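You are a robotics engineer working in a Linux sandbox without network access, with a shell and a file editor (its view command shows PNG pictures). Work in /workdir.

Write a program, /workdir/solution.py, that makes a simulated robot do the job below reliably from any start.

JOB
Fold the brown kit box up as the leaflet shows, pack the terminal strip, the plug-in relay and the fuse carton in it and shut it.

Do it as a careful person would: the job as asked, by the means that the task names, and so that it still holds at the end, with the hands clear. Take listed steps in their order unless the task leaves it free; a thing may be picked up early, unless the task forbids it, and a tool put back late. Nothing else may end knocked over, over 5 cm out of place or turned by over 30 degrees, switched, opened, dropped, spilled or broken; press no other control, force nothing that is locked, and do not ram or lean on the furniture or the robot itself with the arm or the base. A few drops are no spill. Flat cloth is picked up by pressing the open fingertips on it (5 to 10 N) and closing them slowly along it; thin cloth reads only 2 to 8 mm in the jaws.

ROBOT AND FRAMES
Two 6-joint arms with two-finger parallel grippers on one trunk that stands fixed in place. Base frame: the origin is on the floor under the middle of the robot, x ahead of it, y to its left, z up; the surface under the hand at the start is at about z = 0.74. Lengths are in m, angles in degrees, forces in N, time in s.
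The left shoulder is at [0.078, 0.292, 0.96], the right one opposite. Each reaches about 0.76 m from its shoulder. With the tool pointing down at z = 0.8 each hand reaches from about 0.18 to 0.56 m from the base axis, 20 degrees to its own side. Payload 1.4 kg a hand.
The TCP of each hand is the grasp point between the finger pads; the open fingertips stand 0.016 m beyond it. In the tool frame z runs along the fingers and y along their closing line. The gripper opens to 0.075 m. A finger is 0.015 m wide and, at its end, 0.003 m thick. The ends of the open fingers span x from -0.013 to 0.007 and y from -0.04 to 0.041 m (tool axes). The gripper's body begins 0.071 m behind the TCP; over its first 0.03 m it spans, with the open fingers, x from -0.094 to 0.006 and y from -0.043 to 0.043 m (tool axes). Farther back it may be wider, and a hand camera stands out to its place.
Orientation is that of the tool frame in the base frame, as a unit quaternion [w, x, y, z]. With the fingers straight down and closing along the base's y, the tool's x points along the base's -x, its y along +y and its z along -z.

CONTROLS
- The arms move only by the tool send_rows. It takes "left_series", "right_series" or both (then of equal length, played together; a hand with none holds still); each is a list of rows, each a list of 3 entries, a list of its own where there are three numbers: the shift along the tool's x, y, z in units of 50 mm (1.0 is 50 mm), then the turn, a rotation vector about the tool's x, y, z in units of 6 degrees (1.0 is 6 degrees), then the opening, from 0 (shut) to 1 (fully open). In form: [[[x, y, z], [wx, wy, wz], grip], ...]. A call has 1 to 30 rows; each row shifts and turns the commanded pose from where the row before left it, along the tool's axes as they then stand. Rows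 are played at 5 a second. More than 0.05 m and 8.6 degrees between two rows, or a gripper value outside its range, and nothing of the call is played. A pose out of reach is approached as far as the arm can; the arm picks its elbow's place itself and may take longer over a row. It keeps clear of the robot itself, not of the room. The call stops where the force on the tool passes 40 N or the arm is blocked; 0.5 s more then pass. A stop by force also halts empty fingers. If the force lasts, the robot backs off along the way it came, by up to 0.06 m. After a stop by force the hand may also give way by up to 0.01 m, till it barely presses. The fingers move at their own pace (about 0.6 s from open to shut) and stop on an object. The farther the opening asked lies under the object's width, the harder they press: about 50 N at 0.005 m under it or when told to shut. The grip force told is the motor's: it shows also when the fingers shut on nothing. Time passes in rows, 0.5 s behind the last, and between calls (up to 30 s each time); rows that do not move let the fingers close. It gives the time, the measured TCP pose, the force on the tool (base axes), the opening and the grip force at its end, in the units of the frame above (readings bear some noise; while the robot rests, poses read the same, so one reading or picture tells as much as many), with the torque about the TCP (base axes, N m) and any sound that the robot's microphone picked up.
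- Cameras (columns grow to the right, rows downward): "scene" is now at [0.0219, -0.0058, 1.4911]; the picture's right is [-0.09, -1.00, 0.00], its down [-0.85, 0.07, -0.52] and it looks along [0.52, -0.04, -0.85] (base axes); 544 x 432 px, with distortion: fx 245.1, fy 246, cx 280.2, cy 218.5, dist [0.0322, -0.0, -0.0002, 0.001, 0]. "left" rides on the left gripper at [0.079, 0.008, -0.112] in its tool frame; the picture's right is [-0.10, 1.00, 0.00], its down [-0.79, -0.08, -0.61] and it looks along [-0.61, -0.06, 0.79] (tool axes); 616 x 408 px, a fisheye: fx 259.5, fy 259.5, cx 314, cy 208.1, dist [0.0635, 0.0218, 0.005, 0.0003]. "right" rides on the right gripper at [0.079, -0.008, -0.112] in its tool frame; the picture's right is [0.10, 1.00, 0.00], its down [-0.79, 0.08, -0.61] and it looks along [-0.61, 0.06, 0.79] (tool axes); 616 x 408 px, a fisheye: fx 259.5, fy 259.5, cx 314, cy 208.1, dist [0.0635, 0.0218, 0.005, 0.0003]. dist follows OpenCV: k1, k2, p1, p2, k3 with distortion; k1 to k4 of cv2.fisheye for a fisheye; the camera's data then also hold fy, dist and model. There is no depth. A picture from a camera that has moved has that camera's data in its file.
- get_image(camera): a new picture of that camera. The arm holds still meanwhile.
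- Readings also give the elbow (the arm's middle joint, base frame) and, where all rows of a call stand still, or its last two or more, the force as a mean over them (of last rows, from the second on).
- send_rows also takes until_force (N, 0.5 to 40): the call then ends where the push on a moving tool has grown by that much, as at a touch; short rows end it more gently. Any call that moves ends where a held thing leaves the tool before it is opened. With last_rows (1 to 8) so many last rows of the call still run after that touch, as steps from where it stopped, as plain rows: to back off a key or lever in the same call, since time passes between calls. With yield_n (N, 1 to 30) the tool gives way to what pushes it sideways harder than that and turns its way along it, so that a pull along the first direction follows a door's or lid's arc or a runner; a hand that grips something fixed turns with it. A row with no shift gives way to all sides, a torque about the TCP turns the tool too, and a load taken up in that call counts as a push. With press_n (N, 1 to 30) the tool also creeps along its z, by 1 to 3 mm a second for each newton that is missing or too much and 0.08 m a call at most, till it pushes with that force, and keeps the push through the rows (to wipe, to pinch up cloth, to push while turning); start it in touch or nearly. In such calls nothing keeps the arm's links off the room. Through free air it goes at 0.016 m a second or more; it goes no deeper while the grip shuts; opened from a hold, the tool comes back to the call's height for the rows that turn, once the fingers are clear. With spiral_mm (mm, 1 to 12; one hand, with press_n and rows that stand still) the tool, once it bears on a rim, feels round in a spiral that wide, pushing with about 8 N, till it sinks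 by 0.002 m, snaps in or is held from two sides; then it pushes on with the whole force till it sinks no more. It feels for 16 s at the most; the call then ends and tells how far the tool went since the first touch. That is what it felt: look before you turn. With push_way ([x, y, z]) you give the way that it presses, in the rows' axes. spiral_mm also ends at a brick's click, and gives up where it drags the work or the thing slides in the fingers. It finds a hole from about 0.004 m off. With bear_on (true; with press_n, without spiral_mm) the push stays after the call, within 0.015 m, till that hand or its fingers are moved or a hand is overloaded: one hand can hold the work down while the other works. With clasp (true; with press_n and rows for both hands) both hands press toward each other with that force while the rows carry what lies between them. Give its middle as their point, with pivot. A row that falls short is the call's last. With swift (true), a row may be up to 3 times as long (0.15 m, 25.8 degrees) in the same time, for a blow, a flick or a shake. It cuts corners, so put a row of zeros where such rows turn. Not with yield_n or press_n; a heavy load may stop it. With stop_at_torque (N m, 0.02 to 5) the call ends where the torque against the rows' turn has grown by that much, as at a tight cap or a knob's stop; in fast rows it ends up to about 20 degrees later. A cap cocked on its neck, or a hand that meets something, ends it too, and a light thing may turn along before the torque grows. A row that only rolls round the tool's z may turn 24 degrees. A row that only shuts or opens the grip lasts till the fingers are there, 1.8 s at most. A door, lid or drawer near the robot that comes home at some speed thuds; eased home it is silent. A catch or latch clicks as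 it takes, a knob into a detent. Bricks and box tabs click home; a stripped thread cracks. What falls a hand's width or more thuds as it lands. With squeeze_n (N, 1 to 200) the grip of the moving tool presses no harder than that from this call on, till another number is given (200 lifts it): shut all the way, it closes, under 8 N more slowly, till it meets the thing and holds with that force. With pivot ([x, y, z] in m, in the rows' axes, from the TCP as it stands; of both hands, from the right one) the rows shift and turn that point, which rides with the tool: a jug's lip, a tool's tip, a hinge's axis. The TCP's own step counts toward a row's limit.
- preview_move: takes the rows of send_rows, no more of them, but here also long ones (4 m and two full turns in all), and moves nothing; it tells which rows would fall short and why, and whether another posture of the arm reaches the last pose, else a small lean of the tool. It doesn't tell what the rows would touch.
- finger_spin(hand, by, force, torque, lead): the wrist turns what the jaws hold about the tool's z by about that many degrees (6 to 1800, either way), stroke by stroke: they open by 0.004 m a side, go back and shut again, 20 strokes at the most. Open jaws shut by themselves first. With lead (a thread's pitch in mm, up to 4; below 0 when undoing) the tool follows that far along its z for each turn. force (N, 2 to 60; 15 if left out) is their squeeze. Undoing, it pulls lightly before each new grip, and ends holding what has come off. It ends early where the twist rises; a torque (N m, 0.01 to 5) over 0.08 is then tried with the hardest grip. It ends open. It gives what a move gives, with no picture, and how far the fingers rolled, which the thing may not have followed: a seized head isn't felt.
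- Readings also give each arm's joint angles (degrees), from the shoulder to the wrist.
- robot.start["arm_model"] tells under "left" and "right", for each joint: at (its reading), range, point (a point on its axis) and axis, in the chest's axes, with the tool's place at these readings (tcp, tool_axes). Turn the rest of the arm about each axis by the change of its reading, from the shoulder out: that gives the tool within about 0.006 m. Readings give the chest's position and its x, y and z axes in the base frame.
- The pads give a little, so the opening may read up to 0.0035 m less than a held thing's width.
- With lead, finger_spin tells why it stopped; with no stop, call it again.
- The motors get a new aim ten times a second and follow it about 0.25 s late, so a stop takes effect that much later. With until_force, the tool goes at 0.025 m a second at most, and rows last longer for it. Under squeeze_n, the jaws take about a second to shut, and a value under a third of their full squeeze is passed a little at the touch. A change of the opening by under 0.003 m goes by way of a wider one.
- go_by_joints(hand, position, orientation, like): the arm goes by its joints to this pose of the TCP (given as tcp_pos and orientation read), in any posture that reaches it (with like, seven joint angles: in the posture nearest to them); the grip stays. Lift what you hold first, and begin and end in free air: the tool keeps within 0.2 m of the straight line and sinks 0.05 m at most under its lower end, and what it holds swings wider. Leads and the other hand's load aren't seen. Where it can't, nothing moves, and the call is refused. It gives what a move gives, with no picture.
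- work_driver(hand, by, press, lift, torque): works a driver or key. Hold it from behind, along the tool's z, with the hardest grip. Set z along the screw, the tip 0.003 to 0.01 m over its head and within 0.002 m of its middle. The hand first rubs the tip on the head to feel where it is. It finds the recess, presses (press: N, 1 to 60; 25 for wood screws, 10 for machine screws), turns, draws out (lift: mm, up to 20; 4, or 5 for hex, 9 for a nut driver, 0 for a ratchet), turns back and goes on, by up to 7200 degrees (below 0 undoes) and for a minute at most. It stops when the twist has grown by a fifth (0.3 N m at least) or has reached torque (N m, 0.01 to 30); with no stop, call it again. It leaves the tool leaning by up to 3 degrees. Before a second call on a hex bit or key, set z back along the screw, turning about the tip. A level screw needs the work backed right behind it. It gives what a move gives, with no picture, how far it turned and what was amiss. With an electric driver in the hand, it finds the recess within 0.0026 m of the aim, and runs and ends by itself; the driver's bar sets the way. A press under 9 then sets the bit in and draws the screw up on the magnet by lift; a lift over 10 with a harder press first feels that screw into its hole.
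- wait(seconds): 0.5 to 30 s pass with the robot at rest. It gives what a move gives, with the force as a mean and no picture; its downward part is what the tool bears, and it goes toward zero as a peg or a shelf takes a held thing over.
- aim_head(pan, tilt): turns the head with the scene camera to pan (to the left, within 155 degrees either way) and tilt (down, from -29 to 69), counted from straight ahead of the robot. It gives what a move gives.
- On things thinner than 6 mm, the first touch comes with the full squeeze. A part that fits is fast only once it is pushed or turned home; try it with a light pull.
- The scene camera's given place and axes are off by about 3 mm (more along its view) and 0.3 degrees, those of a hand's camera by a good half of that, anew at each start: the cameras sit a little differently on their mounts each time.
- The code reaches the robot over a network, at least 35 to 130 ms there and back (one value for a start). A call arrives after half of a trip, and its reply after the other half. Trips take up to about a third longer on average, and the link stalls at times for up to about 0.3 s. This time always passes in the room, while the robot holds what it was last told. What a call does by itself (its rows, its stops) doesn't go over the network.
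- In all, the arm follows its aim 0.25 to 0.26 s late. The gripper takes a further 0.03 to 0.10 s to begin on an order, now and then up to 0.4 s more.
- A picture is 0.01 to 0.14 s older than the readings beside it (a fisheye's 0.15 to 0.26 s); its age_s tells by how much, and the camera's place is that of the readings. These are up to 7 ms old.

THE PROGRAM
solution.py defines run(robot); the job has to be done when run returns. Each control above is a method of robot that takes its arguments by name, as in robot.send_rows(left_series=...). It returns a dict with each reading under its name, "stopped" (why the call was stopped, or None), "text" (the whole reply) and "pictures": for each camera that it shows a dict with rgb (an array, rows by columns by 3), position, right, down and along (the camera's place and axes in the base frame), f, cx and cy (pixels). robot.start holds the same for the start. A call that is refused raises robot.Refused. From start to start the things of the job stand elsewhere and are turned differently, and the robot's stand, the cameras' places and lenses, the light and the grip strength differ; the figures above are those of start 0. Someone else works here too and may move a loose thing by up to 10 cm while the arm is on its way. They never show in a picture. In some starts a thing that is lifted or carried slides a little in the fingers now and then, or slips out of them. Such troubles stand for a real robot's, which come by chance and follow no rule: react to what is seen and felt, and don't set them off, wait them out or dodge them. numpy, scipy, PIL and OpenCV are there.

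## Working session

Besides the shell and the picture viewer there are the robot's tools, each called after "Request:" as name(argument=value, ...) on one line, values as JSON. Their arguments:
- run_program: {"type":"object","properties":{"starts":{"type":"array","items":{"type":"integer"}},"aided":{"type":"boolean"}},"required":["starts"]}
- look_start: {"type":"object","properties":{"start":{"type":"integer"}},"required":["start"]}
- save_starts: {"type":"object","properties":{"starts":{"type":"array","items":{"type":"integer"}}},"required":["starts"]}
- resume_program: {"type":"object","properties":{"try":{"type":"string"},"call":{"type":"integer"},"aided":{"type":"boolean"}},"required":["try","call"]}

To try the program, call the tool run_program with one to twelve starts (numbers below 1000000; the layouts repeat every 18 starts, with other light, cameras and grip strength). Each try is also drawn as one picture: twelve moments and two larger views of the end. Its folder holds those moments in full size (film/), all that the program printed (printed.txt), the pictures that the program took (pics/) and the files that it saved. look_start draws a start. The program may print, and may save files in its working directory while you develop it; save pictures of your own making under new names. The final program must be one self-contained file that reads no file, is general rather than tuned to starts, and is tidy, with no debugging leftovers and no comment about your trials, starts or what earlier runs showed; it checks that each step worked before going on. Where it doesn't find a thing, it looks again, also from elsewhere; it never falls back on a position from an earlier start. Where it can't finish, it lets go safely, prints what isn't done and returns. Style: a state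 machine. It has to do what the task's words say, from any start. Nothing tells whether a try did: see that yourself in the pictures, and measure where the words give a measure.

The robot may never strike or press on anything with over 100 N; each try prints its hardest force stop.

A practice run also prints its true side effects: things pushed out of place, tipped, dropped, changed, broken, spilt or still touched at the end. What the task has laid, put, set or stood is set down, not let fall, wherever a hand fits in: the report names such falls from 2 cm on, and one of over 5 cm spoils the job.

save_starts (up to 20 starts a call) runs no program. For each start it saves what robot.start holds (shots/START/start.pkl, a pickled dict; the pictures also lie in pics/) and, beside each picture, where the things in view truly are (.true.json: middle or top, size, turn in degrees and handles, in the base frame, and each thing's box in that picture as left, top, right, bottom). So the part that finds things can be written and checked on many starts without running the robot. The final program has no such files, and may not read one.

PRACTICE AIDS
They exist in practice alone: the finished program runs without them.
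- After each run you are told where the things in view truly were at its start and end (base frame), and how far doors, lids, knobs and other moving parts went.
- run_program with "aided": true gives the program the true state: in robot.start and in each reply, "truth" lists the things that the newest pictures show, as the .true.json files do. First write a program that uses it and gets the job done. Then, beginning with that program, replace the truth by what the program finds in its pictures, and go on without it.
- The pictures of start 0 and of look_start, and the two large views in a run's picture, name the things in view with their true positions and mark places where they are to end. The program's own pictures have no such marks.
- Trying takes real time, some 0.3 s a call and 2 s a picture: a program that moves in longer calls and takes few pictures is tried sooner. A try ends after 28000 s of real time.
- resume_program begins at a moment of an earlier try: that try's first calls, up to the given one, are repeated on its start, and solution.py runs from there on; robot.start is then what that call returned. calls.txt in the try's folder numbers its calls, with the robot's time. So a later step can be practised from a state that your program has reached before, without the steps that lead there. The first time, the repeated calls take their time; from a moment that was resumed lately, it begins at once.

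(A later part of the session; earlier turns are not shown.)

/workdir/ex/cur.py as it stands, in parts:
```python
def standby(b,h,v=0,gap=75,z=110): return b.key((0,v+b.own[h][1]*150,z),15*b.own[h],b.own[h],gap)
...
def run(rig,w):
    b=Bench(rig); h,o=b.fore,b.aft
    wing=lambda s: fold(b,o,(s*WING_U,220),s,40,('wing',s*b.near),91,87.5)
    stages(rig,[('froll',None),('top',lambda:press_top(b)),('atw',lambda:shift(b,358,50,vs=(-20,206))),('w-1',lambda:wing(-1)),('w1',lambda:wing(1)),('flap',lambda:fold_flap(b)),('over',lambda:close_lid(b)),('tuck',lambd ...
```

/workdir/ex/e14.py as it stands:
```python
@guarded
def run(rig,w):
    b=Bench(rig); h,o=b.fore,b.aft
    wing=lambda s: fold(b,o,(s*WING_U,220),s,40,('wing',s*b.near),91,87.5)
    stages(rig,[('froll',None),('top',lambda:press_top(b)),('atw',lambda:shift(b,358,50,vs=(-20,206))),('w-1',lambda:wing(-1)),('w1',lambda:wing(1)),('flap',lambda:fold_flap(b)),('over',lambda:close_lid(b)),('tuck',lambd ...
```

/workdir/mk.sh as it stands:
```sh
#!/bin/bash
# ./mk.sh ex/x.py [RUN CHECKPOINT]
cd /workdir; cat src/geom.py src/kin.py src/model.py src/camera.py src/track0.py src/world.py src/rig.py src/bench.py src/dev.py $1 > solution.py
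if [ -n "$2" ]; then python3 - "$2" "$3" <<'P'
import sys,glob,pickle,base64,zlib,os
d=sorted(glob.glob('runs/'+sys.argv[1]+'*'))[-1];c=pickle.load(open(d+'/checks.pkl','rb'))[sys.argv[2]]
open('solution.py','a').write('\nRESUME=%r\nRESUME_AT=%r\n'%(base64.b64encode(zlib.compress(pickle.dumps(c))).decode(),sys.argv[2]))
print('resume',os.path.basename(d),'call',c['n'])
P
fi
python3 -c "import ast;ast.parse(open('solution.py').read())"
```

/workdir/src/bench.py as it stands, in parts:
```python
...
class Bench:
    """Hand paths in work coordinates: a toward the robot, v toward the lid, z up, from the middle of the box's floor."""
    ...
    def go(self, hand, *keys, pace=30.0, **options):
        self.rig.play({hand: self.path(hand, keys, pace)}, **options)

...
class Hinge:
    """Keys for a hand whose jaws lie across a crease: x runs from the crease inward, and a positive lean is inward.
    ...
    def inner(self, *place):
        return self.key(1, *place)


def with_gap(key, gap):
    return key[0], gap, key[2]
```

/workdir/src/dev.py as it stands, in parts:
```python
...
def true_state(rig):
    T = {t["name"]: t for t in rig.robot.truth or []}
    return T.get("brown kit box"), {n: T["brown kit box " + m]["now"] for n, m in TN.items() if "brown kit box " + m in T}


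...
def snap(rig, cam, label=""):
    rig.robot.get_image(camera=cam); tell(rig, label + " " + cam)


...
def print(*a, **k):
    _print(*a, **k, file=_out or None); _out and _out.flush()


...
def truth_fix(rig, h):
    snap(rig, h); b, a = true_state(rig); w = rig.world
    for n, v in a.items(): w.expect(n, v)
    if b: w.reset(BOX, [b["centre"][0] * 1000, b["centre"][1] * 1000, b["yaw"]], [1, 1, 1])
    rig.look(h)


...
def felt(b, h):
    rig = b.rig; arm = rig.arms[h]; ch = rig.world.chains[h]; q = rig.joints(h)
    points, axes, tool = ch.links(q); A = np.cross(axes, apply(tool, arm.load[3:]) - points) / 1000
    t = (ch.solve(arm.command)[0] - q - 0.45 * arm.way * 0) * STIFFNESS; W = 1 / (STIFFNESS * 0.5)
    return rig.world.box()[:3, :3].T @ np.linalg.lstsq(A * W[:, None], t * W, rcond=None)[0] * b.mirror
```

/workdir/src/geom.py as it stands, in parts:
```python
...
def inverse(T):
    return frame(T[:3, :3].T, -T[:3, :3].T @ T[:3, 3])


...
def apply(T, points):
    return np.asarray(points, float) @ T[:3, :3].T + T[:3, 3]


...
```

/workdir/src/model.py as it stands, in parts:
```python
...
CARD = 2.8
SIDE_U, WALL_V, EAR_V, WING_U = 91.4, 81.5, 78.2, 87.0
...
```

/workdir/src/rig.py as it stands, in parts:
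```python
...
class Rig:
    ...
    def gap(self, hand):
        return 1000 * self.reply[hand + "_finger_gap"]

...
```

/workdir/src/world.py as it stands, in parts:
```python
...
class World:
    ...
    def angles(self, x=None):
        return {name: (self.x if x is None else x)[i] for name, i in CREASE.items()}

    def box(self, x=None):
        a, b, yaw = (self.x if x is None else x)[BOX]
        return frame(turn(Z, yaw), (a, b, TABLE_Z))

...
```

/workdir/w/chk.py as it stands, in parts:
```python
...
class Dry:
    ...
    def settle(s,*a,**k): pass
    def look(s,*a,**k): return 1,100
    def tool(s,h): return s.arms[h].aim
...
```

```bash
cd /workdir; cat src/dev.py; cat w/chk.py; cat /tmp/d.py; cat w/tools.py; cat w/pr.sh; ls w
```

```text
# ---- development helpers (not part of the final program)
import pickle, time
np.set_printoptions(suppress=True, linewidth=200, precision=1)
DOWN = np.diag([-1., 1, -1])
TN = {"front": "front wall", "top": "wall top", "inner": "inner wall", "back": "back wall", "lid": "lid", "flap": "lid flap"}
for s_, w_ in ((1, "right"), (-1, "left")):
    TN.update({("side", s_): w_ + " side", ("front ear", s_): w_ + " front ear", ("back ear", s_): w_ + " back ear", ("wing", s_): w_ + " lid wing"})
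SH = {n: (n if isinstance(n, str) else ''.join(w[0] for w in n[0].split()) + ('+' if n[1] > 0 else '-')) for n in TN}


class Spy:
    def __init__(self, robot):
        self.r, self.start, self.Refused, self.n, self.truth, self.log = robot, robot.start, robot.Refused, 0, robot.start.get("truth"), []

    def __getattr__(self, name):
        def call(**k):
            out = getattr(self.r, name)(**k)
            self.n += 1
            if out.get("truth"): self.truth = out["truth"]
            if out.get("stopped"): print("   !! call", self.n, "stopped", out["stopped"])
            for line in out.get("text", "").split("\n"):
                if re.search("click|thud|crack|sound|heard|micro", line) and "sound" not in out: print("   !! call", self.n, line[:200])
            for key in out:
                if "out of reach" in key or "sound" in key or "heard" in key: print("   !! call", self.n, key, out[key])
            return out
        return call


def true_state(rig):
    T = {t["name"]: t for t in rig.robot.truth or []}
    return T.get("brown kit box"), {n: T["brown kit box " + m]["now"] for n, m in TN.items() if "brown kit box " + m in T}


def tell(rig, label=""):
    b, a = true_state(rig)
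    print(f"#{rig.robot.n} {label} truth", b and (b["centre"], b["yaw"], b["tilt"]), {SH[n]: v for n, v in a.items() if abs(v) > 0.6})


def show(rig, hand, label=""):
    T = inverse(rig.world.box()) @ rig.tool(hand)
    print(f"#{rig.robot.n} {label} {hand} tcp(box)", T[:3, 3], "miss", rig.world.box()[:3, :3].T @ rig.miss(hand), "F", rig.world.box()[:3, :3].T @ rig.reply[hand + "_force"],
          "gap", round(rig.reply[hand + "_finger_gap"] * 1000, 1), "q", np.round(np.array(rig.reply[hand + "_joint angles"])[JOINTS]).astype(int))


def snap(rig, cam, label=""):
    rig.robot.get_image(camera=cam); tell(rig, label + " " + cam)


def seed_truth(rig):
    b, a = true_state(rig)
    rig.world.reset(BOX, [b["centre"][0] * 1000, b["centre"][1] * 1000, b["yaw"]], [1, 1, 1])
    for n, v in a.items(): rig.world.expect(n, v)


def tip_pose(B, p, R, tip=(0, 0, FINGER_REACH)):
    return B @ frame(R, np.array(p, float) - R @ np.array(tip, float))


_out = open("log.txt", "w") if "QUIET" not in globals() else None
_print = print
LOG = []


def print(*a, **k):
    _print(*a, **k, file=_out or None); _out and _out.flush()


_play = Rig.play


def _logged(self, paths, *a, **k):
    _play(self, paths, *a, **k)
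    for h in paths:
        LOG.append((h, self.arms[h].command.copy(), {k: v for k, v in self.reply.items() if k.startswith(h)}))
    if _out: pickle.dump(LOG, open("moves.pkl", "wb"))


Rig.play = _logged




CHECKS = {}


def checkpoint(rig, name):
    state = {k: v for k, v in rig.__dict__.items() if k not in ("robot", "reply", "world")}
    state["arms"] = {h: a.__dict__ for h, a in rig.arms.items()}
    CHECKS[name] = pickle.loads(pickle.dumps(dict(n=rig.robot.n, rig=state, world={k: v for k, v in rig.world.__dict__.items() if k != "chains"}, truth=rig.robot.truth,
                                                  start={k: v for k, v in rig.robot.start.items() if k != "pictures"},
                                                  cams={h: {k: (v if k != "rgb" else np.zeros((9, 9, 3), np.uint8)) for k, v in rig.robot.start["pictures"][h].items()} for h in HANDS})))
    pickle.dump(CHECKS, open("checks.pkl", "wb")); print(f"== checkpoint {name} at call {rig.robot.n}")


def begin(robot, cls=None):
    spy = Spy(robot); cls = cls or Rig
    if "RESUME" not in globals(): return cls(spy)
    import base64, zlib
    c = pickle.loads(zlib.decompress(base64.b64decode(RESUME)))
    spy.start = dict(c["start"], pictures=c["cams"]); spy.n = c["n"]; spy.truth = robot.start.get("truth") or c["truth"]
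    rig = cls(spy); [rig.arms[h].__dict__.update(a) for h, a in c["rig"].pop("arms").items()]; rig.__dict__.update(c["rig"]); rig.world.__dict__.update(c["world"])
    rig.reply = robot.start if "left_tcp_pos" in robot.start else spy.wait(seconds=0.5)
    return rig
def fold_pose(hinge,inward,along,x,z,lean,tilt=0,tip=0):
    """hinge point, inward dir, along = direction in which the hand leans by tilt (camera side). lean>0: hand leans inward. tip: offset of the reference fingertip toward inward"""
    zt=-(np.array(inward)*sind(lean)+Z*cosd(lean)); xt=np.array(along,float)
    zt,xt=zt*cosd(tilt)-xt*sind(tilt),xt*cosd(tilt)+zt*sind(tilt)
    R=np.c_[xt,np.cross(zt,xt),zt]; n=np.array(inward)*cosd(lean)-Z*sind(lean)
    return frame(R,np.array(hinge)+x*np.array(inward)+z*Z-n*tip-R@[0,0,16])


def both(rig, goals, pace=25.0, rest=0, **options):
    """goals: {hand: dict(pose, gap, load)}; the hands arrive together"""
    lines = {h: rig.line(h, [g["pose"]], g.get("gap"), g.get("load"), pace) for h, g in goals.items()}
    n = max(map(len, lines.values())); paths = {}
    for h, g in goals.items():
        arm = rig.arms[h]; l0, l1 = arm.load, lines[h][-1][2]
        if not l0[:3].any(): l0 = np.r_[0, 0, 0, l1[3:]]
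        paths[h] = [(blend(arm.aim, g["pose"], (i + 1) / n), lines[h][-1][1], l0 + (l1 - l0) * (i + 1) / n) for i in range(n)]
    rig.play(paths, rest, **options)


def truth_fix(rig, h):
    snap(rig, h); b, a = true_state(rig); w = rig.world
    for n, v in a.items(): w.expect(n, v)
    if b: w.reset(BOX, [b["centre"][0] * 1000, b["centre"][1] * 1000, b["yaw"]], [1, 1, 1])
    rig.look(h)


def guarded(fn):
    def run(robot):
        rig = begin(robot, globals().get("RIG"))
        try: fn(rig, rig.world)
        except Exception:
            import traceback; print(traceback.format_exc()[-900:])
    return run


def drag2(rig, goal, N=6):
    w = rig.world
    def G(B, z, F=np.zeros(3), goal=None):
        out = {}
        for h, v, cs in (("left", -105, -Y), ("right", 206, Y)):
            T = B @ fold_pose((0, v, 0), X, cs, 0, z, 0, 10); T = frame(T[:3, :3] @ turn(Z, 35 * cs[1]), T[:3, 3])
            way = 0 if goal is None else unit(apply(goal, [0, v, 0]) - apply(w.box(), [0, v, 0])) * 0.4 * N
            out[h] = dict(pose=T, gap=0, load=load_at(F + way))
        return out
    B = w.box()
    for h, g in G(B, 70).items(): rig.by_joints(h, g["pose"])
    rig.look("right", reaches=(24, 16, 12, 8, 5, 3, 3)); print(rig.look("left"), w.x[BOX]); B = w.box()
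    both(rig, G(B, 12)); both(rig, G(B, 2), pace=4); both(rig, G(B, CARD, -N * Z))
    both(rig, G(blend(B, goal, .1), CARD, -N * Z, goal), pace=8); both(rig, G(goal, CARD, -N * Z, goal), pace=8); both(rig, G(goal, CARD)); both(rig, G(goal, 70))
    w.reset(BOX, [*goal[:2, 3], np.degrees(np.arctan2(goal[1, 0], goal[0, 0]))], [6, 6, 3]); print(rig.look("scene"), w.x[BOX]); tell(rig, "dragged")


def where(b, h, label=""):
    rig = b.rig; B = rig.world.box(); tip = rig.arms[h].load[3:]
    at = apply(inverse(B) @ rig.tool(h), tip) * b.mirror; aim = apply(inverse(B) @ rig.arms[h].aim, tip) * b.mirror
    print(f"#{rig.robot.n} {label} {h} tip", at, "off", at - aim, "gap", round(rig.gap(h), 1), "q", np.round(rig.joints(h)).astype(int))


def felt(b, h):
    rig = b.rig; arm = rig.arms[h]; ch = rig.world.chains[h]; q = rig.joints(h)
    points, axes, tool = ch.links(q); A = np.cross(axes, apply(tool, arm.load[3:]) - points) / 1000
    t = (ch.solve(arm.command)[0] - q - 0.45 * arm.way * 0) * STIFFNESS; W = 1 / (STIFFNESS * 0.5)
    return rig.world.box()[:3, :3].T @ np.linalg.lstsq(A * W[:, None], t * W, rcond=None)[0] * b.mirror
# dry run: plays an experiment against a stand-in robot and reports joint room, hand clearance and body clearance
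import sys,base64,zlib
exec(open('/workdir/w/tools.py').read())
def body_gap(T):
    P=apply(T,np.array([[-37,0,-62],[90,0,-120],[-44,0,-166.]]));r=np.array([76,28,40])
    return (np.hypot(np.maximum(P[:,0]-150,0),np.maximum(P[:,2]-880,0))-r).min()
class Fake:
    def __init__(s): s.n=0
    def __getattr__(s,n): return lambda **k:{}
class Dry:
    reply={"left_force":0,"right_force":0,"left_gripper_force":0,"right_gripper_force":0}
    def __init__(s,box):
        s.world=World(S0); s.world.reset(BOX,box,[1,1,1]); s.robot=Fake()
        s.arms={h:Arm(frame(turn(Z,-sg*60)@DOWN,(330,sg*330,900))) for h,sg in zip(HANDS,(1,-1))}; s.worst={}; s.tag=''
    def note(s,k,v,info):
        k=(s.tag,k)
        if k not in s.worst or v<s.worst[k][0]: s.worst[k]=(v,info)
    joints_for,commands,line,move=Rig.joints_for,Rig.commands,Rig.line,Rig.move
    def joints(s,h): return s.world.chains[h].solve(s.arms[h].aim)[0]
    def play(s,paths,rest=0,**o):
        C={h:s.commands(h,p) for h,p in paths.items()}
        for i in range(max(map(len,paths.values()))):
            for h,p in paths.items():
                a=s.arms[h]; a.aim,a.gap,a.load=p[min(i,len(p)-1)]; a.command=C[h][min(i,len(p)-1)][0]
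                ch=s.world.chains[h]; q,r=ch.solve(a.command); at=apply(inverse(s.world.box())@a.aim,[0,0,16])
                s.note('room '+h[0],min(r,q[2]-35),(np.round(at),np.round(q)));s.note('body '+h[0],body_gap(a.command),np.round(at))
            if i%2==0 or i==len(p)-1:
                L,R=s.arms['left'],s.arms['right']; gl,gr=round(L.gap/15)*15,round(R.gap/15)*15
                s.note('hands',min(between(L.aim,gl,R.aim,gr),between(L.command,gl,R.command,gr)),np.round(at))
    def by_joints(s,h,T): s.arms[h].aim=s.arms[h].command=T; s.arms[h].load=NO_LOAD
    def settle(s,*a,**k): pass
    def look(s,*a,**k): return 1,100
    def tool(s,h): return s.arms[h].aim
    def gap(s,h): return s.arms[h].gap
    def report(s,all=False):
        for (t,k),(v,i) in s.worst.items():
            if all or v<{'r':8,'b':10,"h":66}[k[0]]: _print('  ',t,k,round(v),i)
def where(*a): pass
def felt(*a): pass
def snap(*a): pass
def truth_fix(*a): pass
def print(*a,**k): pass
class Any(dict):
    def get(s,*a): return 90
def true_state(r): return None,Any()
def checkpoint(rig,n): rig.tag='after '+n
guarded=lambda f:f
if __name__=='__main__':
    exec(open(sys.argv[1]).read())
    for box in eval(sys.argv[2]) if len(sys.argv)>2 else [(400,50,180)]:
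        rig=Dry(box); run(rig,rig.world); _print(box); rig.report(len(sys.argv)>3)
exec(open('/workdir/ex/lib2.py').read())
def run(rig,w):
    b=Bench(rig); h,o=b.fore,b.aft
    b.go_both({h:[standby(b,h)],o:[standby(b,o,120)]})
    s=1 if w.x[0]>380 else -1; H=lambda t: Hinge(b,(s*WING_U,220),-s*A,V,t)
    rig.tag='prise'; prise(b,o,H(14 if s>0 else -6),40,0,leans=(30,30),P=3*(s>0))
    for a in (22,55): rig.tag=f'c{a}'; clamp(b,o,H(20),40,a,122 if s>0 else 153,1,None if s>0 else 400)
    if s<0: return
    rig.tag='stroke'; stroke(b,o,H(16),40,71,155,P=3)
    H=Hinge(b,(10,FLAP_V),-V,A,0); rig.tag='flap'; prise(b,o,H,39,0,leans=(32,32)); clamp(b,o,H,39,22,98,1)
    w.expect('flap',56); w.expect('back',20); w.expect('lid',14); rig.tag='lid'; close_lid(b); rig.tag='tuck'; tuck(b)
import sys,pickle,glob,json,time
QUIET=1
exec(''.join(open(f'/workdir/src/{n}.py').read() for n in ['geom','kin','model','camera','track0','world','rig','bench','dev']))
from scipy.spatial import ConvexHull,cKDTree
S0=pickle.load(open('/workdir/shots/1/start.pkl','rb'))
CH={h:Chain(S0,h) for h in HANDS}
def cloud(parts,step=6):
    out=[]
    for P in parts:
        H=ConvexHull(P)
        for a,b,c in P[H.simplices]:
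            n=int(max(np.linalg.norm(a-b),np.linalg.norm(a-c))/step)+1
            i,j=np.indices((n+1,n+1));k=i+j<=n
            out.append(a+np.outer(i[k]/n,b-a)+np.outer(j[k]/n,c-a))
    P=np.vstack(out);_,k=np.unique(np.round(P/(step*.6)),axis=0,return_index=True);return np.vstack([P[k]]+list(parts))
_c={}
CAM2=[box_points((72,102),(-20,20),(-134,-102)),box_points((-14,75),(-12,12),(-119,-107))]
def handcloud(gap):
    g=round(gap)
    if g not in _c:
        parts=hand_parts(g);a=np.linspace(0,2*np.pi,12,endpoint=False)
        parts[1]=np.array([(-44+30*np.cos(t),30*np.sin(t),z) for t in a for z in (-84,-200)])
        _c[g]=cloud(parts+CAM2+[box_points((-94,-66),(-25,25),(-106,-84))])
    return _c[g]
def between(TL,gl,TR,gr):
    return cKDTree(apply(TL,handcloud(gl))).query(apply(TR,handcloud(gr)))[0].min()
def panel_gaps(T,gap,angles,skip=0):
    P0=handcloud(gap);P=apply(T,P0[P0[:,2]<16.5-skip]);F=panel_frames(angles);out={}
    for n in PANELS:
        Q=apply(inverse(F[n]),P);o=np.array(PANELS[n][3],float);a=o;b=np.roll(o,-1,0)
        t=np.clip(np.einsum('pek,ek->pe',Q[:,None,:2]-a,b-a)/np.sum((b-a)**2,1),0,1)
        d=np.linalg.norm(Q[:,None,:2]-a-t[...,None]*(b-a),axis=2).min(1);d[inside(o,Q)]=0
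        out[n]=np.hypot(d,np.maximum(abs(Q[:,2]-1.4)-1.4,0)).min()
    return out
def draw(scenes,file='/workdir/w/m.png',views=((90,0),(0,0),(0,90),(35,30)),size=380,scale=1.0,centre=(0,0,70)):
    rows=[]
    for angles,hands,label in scenes:
        F=panel_frames(angles);polys=[]
        for n in PANELS:
            o=np.array(PANELS[n][3],float);polys.append((apply(F[n],np.c_[o,np.full(len(o),1.4)]),(120,175,215)))
        for (T,gap),col in zip(hands,[(200,120,90),(90,160,90)]):
            for P in hand_parts(gap)+CAM2:
                P=apply(T,P)
                for s in ConvexHull(P).simplices: polys.append((P[s],col))
        row=[]
        for az,el in views:
            d=np.array([cosd(az)*cosd(el),sind(az)*cosd(el),sind(el)]);r=np.array([-sind(az),cosd(az),0]);u=np.cross(d,r)
            im=np.full((size,size,3),255,np.uint8)
            for P,col in sorted(polys,key=lambda t:t[0].mean(0)@d):
                Q=P-centre;uv=(np.c_[size/2+Q@r*scale,size/2-Q@u*scale]*16).astype(np.int32)
                nn=unit(np.cross(P[1]-P[0],P[-1]-P[0]));sh=.6+.4*abs(nn@unit([.3,.5,.8]))
                cv2.fillPoly(im,[uv],[c*sh for c in col],cv2.LINE_AA,4)
                if col[0]==120: cv2.polylines(im,[uv],True,(0,0,100),1,cv2.LINE_AA,4)
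            cv2.putText(im,f'{label} {az},{el}',(3,14),0,.45,(0,0,0));row.append(im)
        rows.append(np.hstack(row))
    cv2.imwrite(file,np.vstack(rows))
D=turn(Z,180)@DOWN
I4=np.eye(4)
def fold_pose(hinge,inward,along,x,z,lean,tilt=0,tip=0):
    """hinge point, inward dir, along = direction in which the hand leans by tilt (camera side). lean>0: hand leans inward. tip: offset of the reference fingertip toward inward"""
    zt=-(np.array(inward)*sind(lean)+Z*cosd(lean)); xt=np.array(along,float)
    zt,xt=zt*cosd(tilt)-xt*sind(tilt),xt*cosd(tilt)+zt*sind(tilt)
    R=np.c_[xt,np.cross(zt,xt),zt]; n=np.array(inward)*cosd(lean)-Z*sind(lean)
    return frame(R,np.array(hinge)+x*np.array(inward)+z*Z-n*tip-R@[0,0,16])
#!/bin/bash
d=$(ls -d /workdir/runs/$1* | sort -V | tail -1); cat $d/log.txt $d/printed.txt | grep -v '^  *\(File "[</]\|[~^]\|got\|_play\|self\|raise\)' | sed 's/np.float64//g'
ba.py
cal1.py
cal_004.pkl
cal_exp.py
cam.py
chk.py
fing.py
hand.py
id1.py
kin1.py
leaf.png
lib0.py
m.png
mont.py
p1.py
p2.py
p3.py
poses.json
pr.sh
t1.py
t2.py
t3.py
t4.py
tools.py
top.py
zoom.py
```

```bash
cd /workdir; sed -i "s/('tuck',lambda:tuck(b))\])/('tuck',lambda:tuck(b))],'flap')/" ex/e14.py; cat ex/lib2.py ex/e14.py > ex/cur.py; ./mk.sh ex/cur.py 048 froll
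```

```text
resume 048_start1 call 296
```

Request:
resume_program(try="048_start1", call=296, aided=true)

```text
start 1: the program ran to its end; ended at 730 s after 165 calls; force stops 0; side effects: none; picture: runs/049_start1/film.png
truly, at the start (base frame, m): brown kit box middle [0.376, 0.073, 0.741], turned -179.0 degrees; terminal strip middle [0.473, 0.29, 0.75], turned 171.0 degrees; brown kit box inside top [0.376, 0.071, 0.743], turned -179.0 degrees; plug-in relay middle [0.428, 0.355, 0.75], turned -50.0 degrees; fuse carton middle [0.4, -0.413, 0.75], turned -79.0 degrees; brown kit box right back ear middle [0.263, -0.035, 0.741], turned to 0.0 degrees (shut 90.0, open 0.0); brown kit box right lid wing middle [0.275, -0.139, 0.741], turned to 0.0 degrees (shut 90.0, open 0.0); brown kit box back wall middle [0.378, -0.033, 0.741], turned to -0.0 degrees (shut 90.0, open 0.0); brown kit box lid middle [0.38, -0.134, 0.741], turned to 0.0 degrees (shut 90.0, open 0.0); brown kit box right side middle [0.26, 0.07, 0.741], turned to 0.0 degrees (shut 90.0, open 0.0); brown kit box lid flap middle [0.382, -0.23, 0.741], turned to 0.0 degrees (shut 90.0, open 0.0); brown kit box left lid wing middle [0.486, -0.134, 0.741], turned to 0.0 degrees (shut 90.0, open 0.0); brown kit box left back ear middle [0.493, -0.03, 0.741], turned to 0.0 degrees (shut 90.0, open 0.0); brown kit box right front ear middle [0.258, 0.178, 0.741], turned to -0.0 degrees (shut 90.0, open 0.0); brown kit box left side middle [0.491, 0.075, 0.741], turned to 0.0 degrees (shut 90.0, open 0.0); brown kit box front wall middle [0.373, 0.178, 0.741], turned to -0.0 degrees (shut 90.0, open 0.0)
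truly, at the end (base frame, m): brown kit box middle [0.377, 0.048, 0.742], turned -180.0 degrees; terminal strip middle [0.473, 0.29, 0.75], turned 171.0 degrees; brown kit box inside top [0.377, 0.046, 0.743], turned -180.0 degrees; plug-in relay middle [0.428, 0.355, 0.75], turned -50.0 degrees; brown kit box right lid wing middle [0.273, -0.162, 0.744], turned to 8.1 degrees (shut 90.0, open 0.0); brown kit box lid middle [0.379, -0.159, 0.741], turned to 0.0 degrees (shut 90.0, open 0.0); brown kit box wall top middle [0.376, 0.126, 0.79], turned to 79.6 degrees (shut 90.0, open 0.0); brown kit box lid flap middle [0.379, -0.255, 0.742], turned to 0.4 degrees (shut 90.0, open 0.0); brown kit box front wall middle [0.376, 0.129, 0.766], turned to 89.5 degrees (shut 90.0, open 0.0); brown kit box inner wall middle [0.376, 0.122, 0.767], turned to 99.4 degrees (shut 90.0, open 0.0); brown kit box right back ear middle [0.313, -0.034, 0.766], turned to 83.6 degrees (shut 90.0, open 0.0); brown kit box back wall middle [0.378, -0.058, 0.742], turned to -0.1 degrees (shut 90.0, open 0.0); brown kit box right side middle [0.285, 0.047, 0.766], turned to 89.3 degrees (shut 90.0, open 0.0); brown kit box left lid wing middle [0.484, -0.161, 0.742], turned to 0.5 degrees (shut 90.0, open 0.0); brown kit box left back ear middle [0.443, -0.036, 0.766], turned to 77.6 degrees (shut 90.0, open 0.0); brown kit box left side middle [0.469, 0.048, 0.766], turned to 89.8 degrees (shut 90.0, open 0.0)
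truly, parts that move: brown kit box right back ear turns from 90 (shut) to 0 (open) degrees: 0 at the start, 0 to 83.8 on the way, 83.6 at the end; brown kit box right lid wing turns from 90 (shut) to 0 (open) degrees: 0 at the start, 0 to 8.1 on the way, 8.1 at the end; brown kit box back wall turns from 90 (shut) to 0 (open) degrees: -0 at the start, -0.1 to 0.2 on the way, -0.1 at the end; brown kit box lid turns from 90 (shut) to 0 (open) degrees: 0 at the start, -0.2 to 0.1 on the way, 0 at the end; brown kit box right side turns from 90 (shut) to 0 (open) degrees: 0 at the start, 0 to 90 on the way, 89.3 at the end; brown kit box lid flap turns from 90 (shut) to 0 (open) degrees: 0 at the start, 0 to 0.4 on the way, 0.4 at the end; brown kit box left lid wing turns from 90 (shut) to 0 (open) degrees: 0 at the start, 0 to 1.1 on the way, 0.5 at the end; brown kit box left back ear turns from 90 (shut) to 0 (open) degrees: 0 at the start, 0 to 77.7 on the way, 77.6 at the end
```

```bash
cd /workdir; w/pr.sh | cut -c1-230
```

```text
#303 top left tip [  1.7 -79.5  50. ] off [ 1.7 -2.  -1. ] gap 0.0 q [25 37 97 45 88 24]
#304  left truth ([0.375, 0.052, 0.742], 177.0, 0) {'front': 89.5, 'top': 79.6, 'inner': 99.4, 's+': 89.4, 'fe+': 89.6, 'be+': 83.7, 's-': 89.8, 'fe-': 89.6, 'be-': 77.7}
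#306  left truth ([0.375, 0.052, 0.742], 177.0, 0) {'front': 89.5, 'top': 79.6, 'inner': 99.4, 's+': 89.4, 'fe+': 89.6, 'be+': 83.7, 's-': 89.8, 'fe-': 89.6, 'be-': 77.7}
== checkpoint top at call 308
#315  left truth ([0.364, 0.049, 0.741], 178.0, 0) {'front': 89.5, 'top': 79.6, 'inner': 99.4, 's+': 89.4, 'fe+': 89.6, 'fe-': 89.6}
== checkpoint atw at call 317
#328 squeezed right tip [-61.5 213.6   1.5] off [-4.5 -6.4 -2. ] gap 60.8 q [ 26  52  83  47  93 -61]
#329 leant [1.9, 0.5, 10.0] right tip [-47.9 211.2  -6.1] off [  9.1  -8.8 -10.7] gap 15.1 q [ 33  35 121   5 106 -55]
#330  right truth ([0.367, 0.049, 0.742], 178.0, 0) {'front': 89.5, 'top': 79.6, 'inner': 99.4, 'fe+': 89.6, 'fe-': 89.6, 'be-': 77.7, 'w-': 0.7}
#332  right truth ([0.366, 0.049, 0.742], 178.0, 0) {'front': 89.5, 'top': 79.6, 'inner': 99.4, 's+': 89.4, 'fe+': 89.6, 'fe-': 89.6, 'be-': 77.7, 'w-': 0.8}
#340 squeezed right tip [-59.7 215.1   1.8] off [-2.7 -4.9 -1.7] gap 60.5 q [ 26  53  82  48  94 -62]
#341 leant [1.3, 0.3, 13.1] right tip [-48.7 212.1  -5.2] off [ 8.3 -7.9 -9.8] gap 19.6 q [ 33  35 120   6 106 -56]
#342  right truth ([0.368, 0.049, 0.742], 178.0, 0) {'front': 89.5, 'top': 79.6, 'inner': 99.4, 'fe+': 89.6, 'fe-': 89.6, 'be-': 77.7, 'w-': 0.7}
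#344  right truth ([0.368, 0.048, 0.742], 178.0, 0) {'front': 89.5, 'top': 79.6, 'inner': 99.4, 's+': 89.4, 'fe+': 89.6, 'fe-': 89.6, 'be-': 77.7, 'w-': 0.7}
#352 squeezed right tip [-59.4 216.6   2.1] off [-2.4 -3.4 -1.4] gap 61.6 q [ 26  53  81  49  94 -62]
#353 leant [1.0, 1.6, 13.7] right tip [-51.2 213.9  -2.8] off [ 5.8 -6.1 -7.4] gap 30.2 q [ 32  35 119   6 106 -57]
#354  right truth ([0.369, 0.048, 0.742], 179.0, 0) {'front': 89.5, 'top': 79.6, 'inner': 99.4, 'fe+': 89.6, 'fe-': 89.6, 'be-': 77.7, 'w-': 0.7}
#356  right truth ([0.369, 0.049, 0.742], 179.0, 0) {'front': 89.5, 'top': 79.6, 'inner': 99.4, 's+': 89.4, 'fe+': 89.6, 'fe-': 89.6, 'be-': 77.7, 'w-': 0.7}
#364 squeezed right tip [-59.2 215.5   1.6] off [-2.2 -4.5 -1.9] gap 62.2 q [ 26  53  80  49  94 -62]
#365 leant [1.7, -0.5, 12.7] right tip [-48.2 213.   -4.6] off [ 8.8 -7.  -9.2] gap 23.8 q [ 32  35 119   6 106 -57]
#366  right truth ([0.371, 0.048, 0.742], 179.0, 0) {'front': 89.5, 'top': 79.6, 'inner': 99.4, 'fe+': 89.6, 'fe-': 89.6, 'be-': 77.6, 'w-': 0.8}
#368  right truth ([0.371, 0.048, 0.742], 179.0, 0) {'front': 89.5, 'top': 79.6, 'inner': 99.4, 's+': 89.4, 'fe+': 89.6, 'fe-': 89.6, 'be-': 77.6, 'w-': 0.8}
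#377 squeezed right tip [-60.8 213.7   1.9] off [-3.8 -6.3 -1.5] gap 59.9 q [ 26  54  79  50  94 -62]
#378 leant [2.8, -0.3, 9.4] right tip [-47.  210.9  -6.6] off [ 10.   -9.1 -11.2] gap 10.4 q [ 32  36 118   6 105 -57]
#379  right truth ([0.374, 0.048, 0.742], 180.0, 0) {'front': 89.5, 'top': 79.6, 'inner': 99.4, 'fe+': 89.6, 'fe-': 89.6, 'be-': 77.6, 'w-': 0.8}
#381  right truth ([0.373, 0.048, 0.742], 179.0, 0) {'front': 89.5, 'top': 79.6, 'inner': 99.4, 's+': 89.3, 'fe+': 89.6, 'fe-': 89.6, 'be-': 77.6, 'w-': 0.8}
#389 squeezed right tip [-59.6 216.8   2. ] off [-2.6 -3.2 -1.5] gap 63.8 q [ 25  55  77  51  94 -63]
#390 leant [1.5, 1.6, 13.2] right tip [-49.9 214.4  -3.3] off [ 7.1 -5.6 -7.8] gap 30.2 q [ 32  36 117   6 106 -58]
#391  right truth ([0.375, 0.047, 0.742], 180.0, 0) {'front': 89.5, 'top': 79.6, 'inner': 99.4, 'fe+': 89.6, 'fe-': 89.6, 'be-': 77.6, 'w-': 0.7}
#393  right truth ([0.375, 0.048, 0.742], 180.0, 0) {'front': 89.5, 'top': 79.6, 'inner': 99.4, 's+': 89.3, 'fe+': 89.6, 'fe-': 89.6, 'be-': 77.6, 'w-': 0.7}
#404 squeezed right tip [-59.3 215.6   1.9] off [-2.3 -4.4 -1.6] gap 61.6 q [ 25  55  77  51  94 -64]
#405 leant [2.5, -0.3, 11.6] right tip [-50.8 213.2  -3.8] off [ 6.2 -6.8 -8.3] gap 27.4 q [ 31  36 117   6 105 -59]
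#406  right truth ([0.377, 0.047, 0.742], -180.0, 0) {'front': 89.5, 'top': 79.6, 'inner': 99.4, 'fe+': 89.6, 'fe-': 89.6, 'be-': 77.6, 'w-': 0.7}
#408  right truth ([0.376, 0.047, 0.742], -180.0, 0) {'front': 89.5, 'top': 79.6, 'inner': 99.4, 's+': 89.3, 'fe+': 89.6, 'fe-': 89.6, 'be-': 77.6, 'w-': 0.7}
#416 squeezed right tip [-60.7 217.2   1.5] off [-3.7 -2.8 -2. ] gap 60.8 q [ 25  56  75  52  94 -64]
#417 leant [1.2, -0.1, 11.6] right tip [-48.7 214.3  -5.9] off [  8.3  -5.7 -10.4] gap 16.0 q [ 31  37 117   6 105 -59]
#418  right truth ([0.378, 0.047, 0.742], -179.0, 0) {'front': 89.5, 'top': 79.6, 'inner': 99.4, 'fe+': 89.6, 'fe-': 89.6, 'be-': 77.6, 'w-': 0.7}
#420  right truth ([0.377, 0.048, 0.742], -180.0, 0) {'front': 89.5, 'top': 79.6, 'inner': 99.4, 's+': 89.3, 'fe+': 89.6, 'fe-': 89.6, 'be-': 77.6, 'w-': 0.7}
#428 squeezed right tip [-59.8 215.8   2.1] off [-2.8 -4.2 -1.3] gap 60.8 q [ 25  56  75  51  94 -65]
#429 leant [1.5, 0.2, 13.4] right tip [-52.6 213.6  -3.1] off [ 4.4 -6.4 -7.7] gap 29.4 q [ 31  37 116   6 106 -60]
#430  right truth ([0.378, 0.047, 0.742], -179.0, 0) {'front': 89.5, 'top': 79.6, 'inner': 99.4, 'fe+': 89.6, 'w+': 0.7, 'fe-': 89.6, 'be-': 77.6}
#432  right truth ([0.378, 0.048, 0.742], -179.0, 0) {'front': 89.5, 'top': 79.6, 'inner': 99.4, 's+': 89.3, 'fe+': 89.6, 'fe-': 89.6, 'be-': 77.6}
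== checkpoint w-1 at call 435
#446 squeezed right tip [ 63.  221.9   2.5] off [ 6.   1.9 -1.7] gap 63.8 q [ 31  17 143  10  79 -59]
#447 leant [-0.5, 0.4, 15.3] right tip [ 44.7 223.4  -5.3] off [-12.3   3.4 -10.5] gap 16.2 q [ 22  38 110  47  69 -69]
#448  right truth ([0.377, 0.048, 0.742], -180.0, 0) {'front': 89.5, 'top': 79.6, 'inner': 99.4, 'fe+': 89.6, 'be+': 83.6, 'w+': 8.1, 'fe-': 89.6}
#450  right truth ([0.377, 0.048, 0.742], -180.0, 0) {'front': 89.5, 'top': 79.6, 'inner': 99.4, 's+': 89.3, 'fe+': 89.6, 'be+': 83.6, 'w+': 8.1, 'fe-': 89.6}
   !! call 461 right hand out of reach, approached as far as the arm can row 7 (row 7: the arm would meet the robot's body; short by 0.003 m and 1.0 degrees)
.5)
  File "solution.py", line 918, in fold
    if L*sind(a)<14: prise(b,h,Hh(14 if near else -6),L,a,leans=(26,30),S=(12,8),P=3*near); continue
  File "solution.py", line 884, in prise
    b.go(h,H.inner(d,2,-4,75),H.inner(d,CARD,-4.5,75,0,-N),pace=3)
  File "solution.py", line 682, in go
  File "solution.py", line 780, in _logged
  File "solution.py", line 600, in play
<run_path>.Hindered: a pose is out of reach
```

```bash
cd /workdir; ls runs/049_start1/pics | head -60 | tr '\n' ' '; cat w/zoom.py
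```

```text
342_left.json 342_left.png 345_left.json 345_left.png 350_left.json 350_left.png 352_left.json 352_left.png 354_left.json 354_left.png 362_left.json 362_left.png 364_left.json 364_left.png 368_right.json 368_right.png 377_right.json 377_right.png 379_right.json 379_right.png 381_right.json 381_right.png 384_right.json 384_right.png 390_right.json 390_right.png 392_right.json 392_right.png 394_right.json 394_right.png 397_right.json 397_right.png 402_right.json 402_right.png 404_right.json 404_right.png 406_right.json 406_right.png 409_right.json 409_right.png 415_right.json 415_right.png 417_right.json 417_right.png 419_right.json 419_right.png 422_right.json 422_right.png 428_right.json 428_right.png 430_right.json 430_right.png 432_right.json 432_right.png 435_right.json 435_right.png 441_right.json 441_right.png 443_right.json 443_right.png import sys,cv2,numpy as np,glob,os
# zoom.py run x0 y0 x1 y1 scale cols idx-range(list position)
d=sorted(glob.glob(f'/workdir/runs/{sys.argv[1]}*'))[-1];x0,y0,x1,y1=map(int,sys.argv[2:6]);sc=float(sys.argv[6]);cols=int(sys.argv[7])
fs=sorted(glob.glob(d+'/pics/*.png'));sel=[]
for a in sys.argv[8:]: sel+=eval('fs[%s]'%a) if ':' in a else [fs[int(a)]]
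ims=[]
for f in sel:
    im=cv2.imread(f)
    if 'scene' not in f: im=cv2.rotate(im,cv2.ROTATE_180)
    im=cv2.resize((255*(im[y0:y1,x0:x1]/255.)**.65).astype(np.uint8),None,fx=sc,fy=sc,interpolation=cv2.INTER_CUBIC)
    cv2.putText(im,os.path.basename(f)[:-4],(5,18),0,0.6,(0,255,255),2);ims.append(im)
while len(ims)%cols: ims.append(ims[0]*0)
cv2.imwrite('/workdir/w/m.png',np.vstack([np.hstack(ims[i:i+cols]) for i in range(0,len(ims),cols)]))
```

```bash
cd /workdir; python3 w/zoom.py 049 100 0 516 330 1.2 3 7 8 9 12 -5 -4
```

```text
(no output)
```

View /workdir/w/m.png

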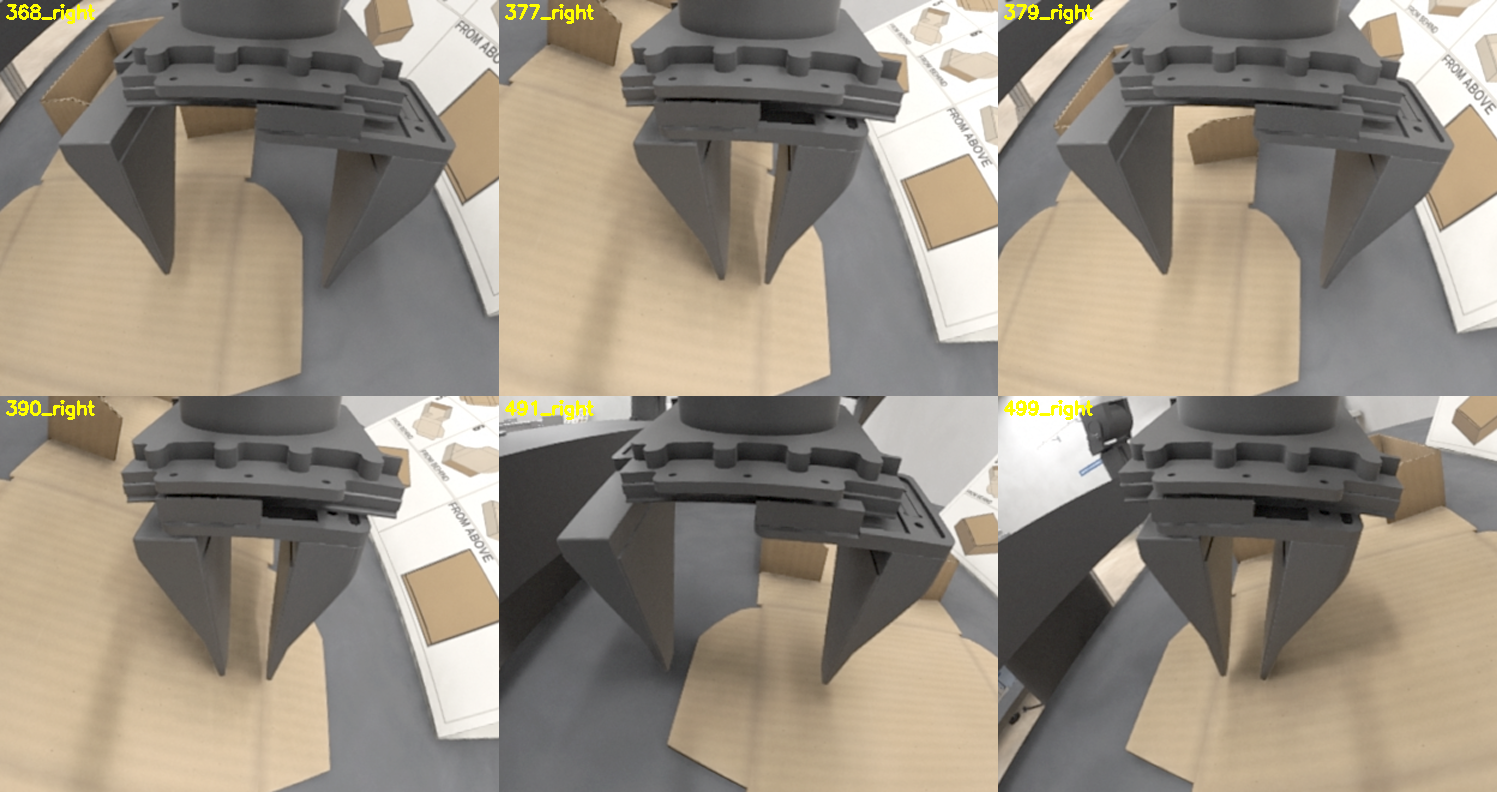

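```bash
cd /workdir; w/pr.sh 047 | grep -A1 -E "squeezed|leant" | grep -v '^--' | sed "s/'fe[+-]': [-0-9.]*,* *//g; s/'be[+-]': [-0-9.]*,* *//g" | cut -c1-170; python3 - <<'P'
import json,glob
for f in sorted(glob.glob('/workdir/shots/1/pics/*scene*.true.json')):
    for t in json.load(open(f)):
        if 'wing' in t['name'] or t['name'].endswith('side') or t['name']=='brown kit box': print(t)
P
```

```text
#53 squeezed left tip [-72.7 -28.9   1.9] off [-3.3  1.1 -1.6] gap 63.0 q [ 35  65  57  61  92 -54]
#54 leant [0.5, -2.3, 14.5] left tip [-71.3 -25.4   1. ] off [-1.9  4.6 -3.6] gap 47.6 q [ 42  44 101  17 108 -48]
#55  left truth ([0.353, 0.051, 0.741], 180.0, 0) {'s-': 10.6}
#65 squeezed left tip [-71.9 -27.8   2.5] off [-3.3  2.2 -1. ] gap 63.3 q [ 35  65  57  62  92 -53]
#66 leant [2.9, -1.0, 14.9] left tip [-71.7 -23.8   3. ] off [-3.2  6.2 -1.8] gap 55.2 q [ 43  43 104  12 111 -48]
#67  left truth ([0.354, 0.051, 0.741], 180.0, 0) {'s-': 54.6}
#94 squeezed left tip [ 75.  -32.9   1.9] off [ 5.6 -2.9 -2.2] gap 65.0 q [ 44  26 128  14  79 -44]
#95 leant [-5.2, -0.8, 19.2] left tip [ 74.9 -34.9   1.1] off [ 5.5 -4.9 -4.1] gap 58.5 q [ 35  45  95  53  63 -54]
#96  left truth ([0.401, 0.05, 0.741], 179.0, 0) {'s+': 39.0, 's-': 88.4, }
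#111 squeezed left tip [ 74.7 -33.2   2.2] off [ 6.9 -3.2 -2. ] gap 64.1 q [ 44  26 128  13  79 -44]
#112 leant [-5.5, 0.0, 18.5] left tip [ 73.1 -35.4   0.9] off [ 5.3 -5.4 -4.5] gap 55.2 q [ 33  49  90  59  61 -57]
#113  left truth ([0.401, 0.05, 0.741], 179.0, 0) {'s+': 60.3, 's-': 88.4, }
#235 squeezed left tip [  19.7 -114.3    1.3] off [ 1.7 -1.8 -1.6] gap 67.8 q [ 15  36 113  30  86  14]
#236 leant [-1.8, 5.0, 20.5] left tip [  22.2 -111.9    0.6] off [ 4.2  0.6 -4.1] gap 58.0 q [ 33  53  88  61 119  39]
#237  left truth ([0.375, 0.053, 0.742], 178.0, 0) {'top': 38.8, 'inner': 13.5, 's+': 87.9, 's-': 84.3, }Traceback (most recent call last):
  File "<stdin>", line 4, in <module>
TypeError: string indices must be integers, not 'str'
```

```bash
cd /workdir; cat > ex/e15.py <<'E'
def probe(b,h,H,L,name,N=21,S=12,P=0,d=None,share=0,steps=(0,3,6,10,16)):
    rig=b.rig; d=d or 70-L; g0=d+L+5
    def ang():
        rig.robot.get_image(camera=h); T=inverse(b.world.box())@rig.tool(h); g=rig.gap(h)
        P=np.array([apply(T,[0,s*g/2,16])*b.mirror for s in (1,-1)]); x=(P[:,:2]-H.origin)@H.inward; k=np.argsort(x)
        print('   ang',true_state(rig)[1].get(name),'gap',round(g,1),'outer',np.r_[x[k[0]],P[k[0],2]],'inner',np.r_[x[k[1]],P[k[1],2]],'v',P[0,:2]@H.camera,'F',rig.reply[h+'_force'],rig.reply[h+'_gripper_force'],'felt',felt(b,h))
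    def K(lean,g,P,sh=0):
        k=H.inner(d,CARD,lean,g,P,-N); k[2][4]*=1-2*sh; return k
    print('probe',N,S,P,d,share,H.tilt)
    b.go(h,H.inner(d,28,-4,g0)); rig.settle(h); rig.look(h)
    b.go(h,H.inner(d,9,-4,g0),pace=8); rig.settle(h)
    b.go(h,H.inner(d,2,-4,g0),K(-4.5,g0,0,share),pace=3); ang()
    rig.arms[h].gap=0
    b.go(h,with_gap(K(-3,g0-4,P,share),0),rest=3,squeeze_n=S); ang(); g=rig.gap(h)
    for l in steps:
        b.go(h,with_gap(K(l,g,P),0),pace=2); ang()
        if rig.gap(h)<g0-35: break
    rig.arms[h].gap=rig.gap(h)
    b.go(h,H.inner(d,CARD,0,75,0,-N),H.inner(d,CARD,0,75),H.inner(d-3,60,-4,75),pace=12); truth_fix(rig,h)
    return b.world.angles()[name]>3
@guarded
def run(rig,w):
    b=Bench(rig); h=b.aft; name=('wing',-b.near); Hh=lambda t:Hinge(b,(-WING_U,220),A,V,t)
    b.go(h,standby(b,h,120)); snap(rig,h)
    for t,k in ((-6,{}),(-6,dict(share=.35)),(0,dict(share=.35,S=8,N=24)),(0,dict(share=.35,S=8,N=24,d=18))):
        if probe(b,h,Hh(t),40,name,**k): break
E
cat ex/lib2.py ex/e15.py > ex/cur.py; ./mk.sh ex/cur.py 037 at-1
```

```text
resume 037_start1 call 43
```

Request:
resume_program(try="037_start1", call=43, aided=true)

```text
start 1: the program ran to its end; ended at 112 s after 73 calls; force stops 0; side effects: none; picture: runs/050_start1/film.png
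truly, at the start (base frame, m): brown kit box middle [0.376, 0.073, 0.741], turned -179.0 degrees; terminal strip middle [0.473, 0.29, 0.75], turned 171.0 degrees; brown kit box inside top [0.376, 0.071, 0.743], turned -179.0 degrees; plug-in relay middle [0.428, 0.355, 0.75], turned -50.0 degrees; fuse carton middle [0.4, -0.413, 0.75], turned -79.0 degrees; brown kit box right back ear middle [0.263, -0.035, 0.741], turned to 0.0 degrees (shut 90.0, open 0.0); brown kit box right lid wing middle [0.275, -0.139, 0.741], turned to 0.0 degrees (shut 90.0, open 0.0); brown kit box back wall middle [0.378, -0.033, 0.741], turned to -0.0 degrees (shut 90.0, open 0.0); brown kit box lid middle [0.38, -0.134, 0.741], turned to 0.0 degrees (shut 90.0, open 0.0); brown kit box right side middle [0.26, 0.07, 0.741], turned to 0.0 degrees (shut 90.0, open 0.0); brown kit box lid flap middle [0.382, -0.23, 0.741], turned to 0.0 degrees (shut 90.0, open 0.0); brown kit box left lid wing middle [0.486, -0.134, 0.741], turned to 0.0 degrees (shut 90.0, open 0.0); brown kit box left back ear middle [0.493, -0.03, 0.741], turned to 0.0 degrees (shut 90.0, open 0.0); brown kit box right front ear middle [0.258, 0.178, 0.741], turned to -0.0 degrees (shut 90.0, open 0.0); brown kit box left side middle [0.491, 0.075, 0.741], turned to 0.0 degrees (shut 90.0, open 0.0); brown kit box front wall middle [0.373, 0.178, 0.741], turned to -0.0 degrees (shut 90.0, open 0.0)
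truly, at the end (base frame, m): brown kit box middle [0.358, 0.049, 0.742], turned 180.0 degrees; terminal strip middle [0.473, 0.29, 0.75], turned 171.0 degrees; brown kit box inside top [0.358, 0.048, 0.743], turned 180.0 degrees; plug-in relay middle [0.428, 0.355, 0.75], turned -50.0 degrees; brown kit box left lid wing middle [0.463, -0.16, 0.743], turned to 5.7 degrees (shut 90.0, open 0.0); brown kit box lid middle [0.358, -0.157, 0.741], turned to 0.1 degrees (shut 90.0, open 0.0); brown kit box inner wall middle [0.359, 0.209, 0.742], turned to -0.0 degrees (shut 90.0, open 0.0); brown kit box wall top middle [0.359, 0.183, 0.742], turned to 0.2 degrees (shut 90.0, open 0.0); brown kit box left back ear middle [0.473, -0.056, 0.742], turned to 0.0 degrees (shut 90.0, open 0.0); brown kit box front wall middle [0.359, 0.155, 0.742], turned to -0.0 degrees (shut 90.0, open 0.0); brown kit box lid flap middle [0.357, -0.253, 0.742], turned to 0.2 degrees (shut 90.0, open 0.0); brown kit box back wall middle [0.358, -0.056, 0.742], turned to -0.1 degrees (shut 90.0, open 0.0); brown kit box right front ear middle [0.243, 0.157, 0.742], turned to 0.0 degrees (shut 90.0, open 0.0); brown kit box left front ear middle [0.474, 0.156, 0.742], turned to 0.0 degrees (shut 90.0, open 0.0); brown kit box right lid wing middle [0.252, -0.16, 0.742], turned to 0.6 degrees (shut 90.0, open 0.0); brown kit box right side middle [0.243, 0.05, 0.742], turned to 0.0 degrees (shut 90.0, open 0.0)
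truly, parts that move: brown kit box right back ear turns from 90 (shut) to 0 (open) degrees: 0 at the start, 0 to 0 on the way, 0 at the end; brown kit box right lid wing turns from 90 (shut) to 0 (open) degrees: 0 at the start, 0 to 0.6 on the way, 0.6 at the end; brown kit box back wall turns from 90 (shut) to 0 (open) degrees: -0 at the start, -0.1 to -0 on the way, -0.1 at the end; brown kit box lid turns from 90 (shut) to 0 (open) degrees: 0 at the start, 0 to 0.1 on the way, 0.1 at the end; brown kit box right side turns from 90 (shut) to 0 (open) degrees: 0 at the start, 0 to 0 on the way, 0 at the end; brown kit box lid flap turns from 90 (shut) to 0 (open) degrees: 0 at the start, 0 to 0.2 on the way, 0.2 at the end; brown kit box left lid wing turns from 90 (shut) to 0 (open) degrees: 0 at the start, 0 to 21.5 on the way, 5.7 at the end; brown kit box left back ear turns from 90 (shut) to 0 (open) degrees: 0 at the start, 0 to 0 on the way, 0 at the end
```

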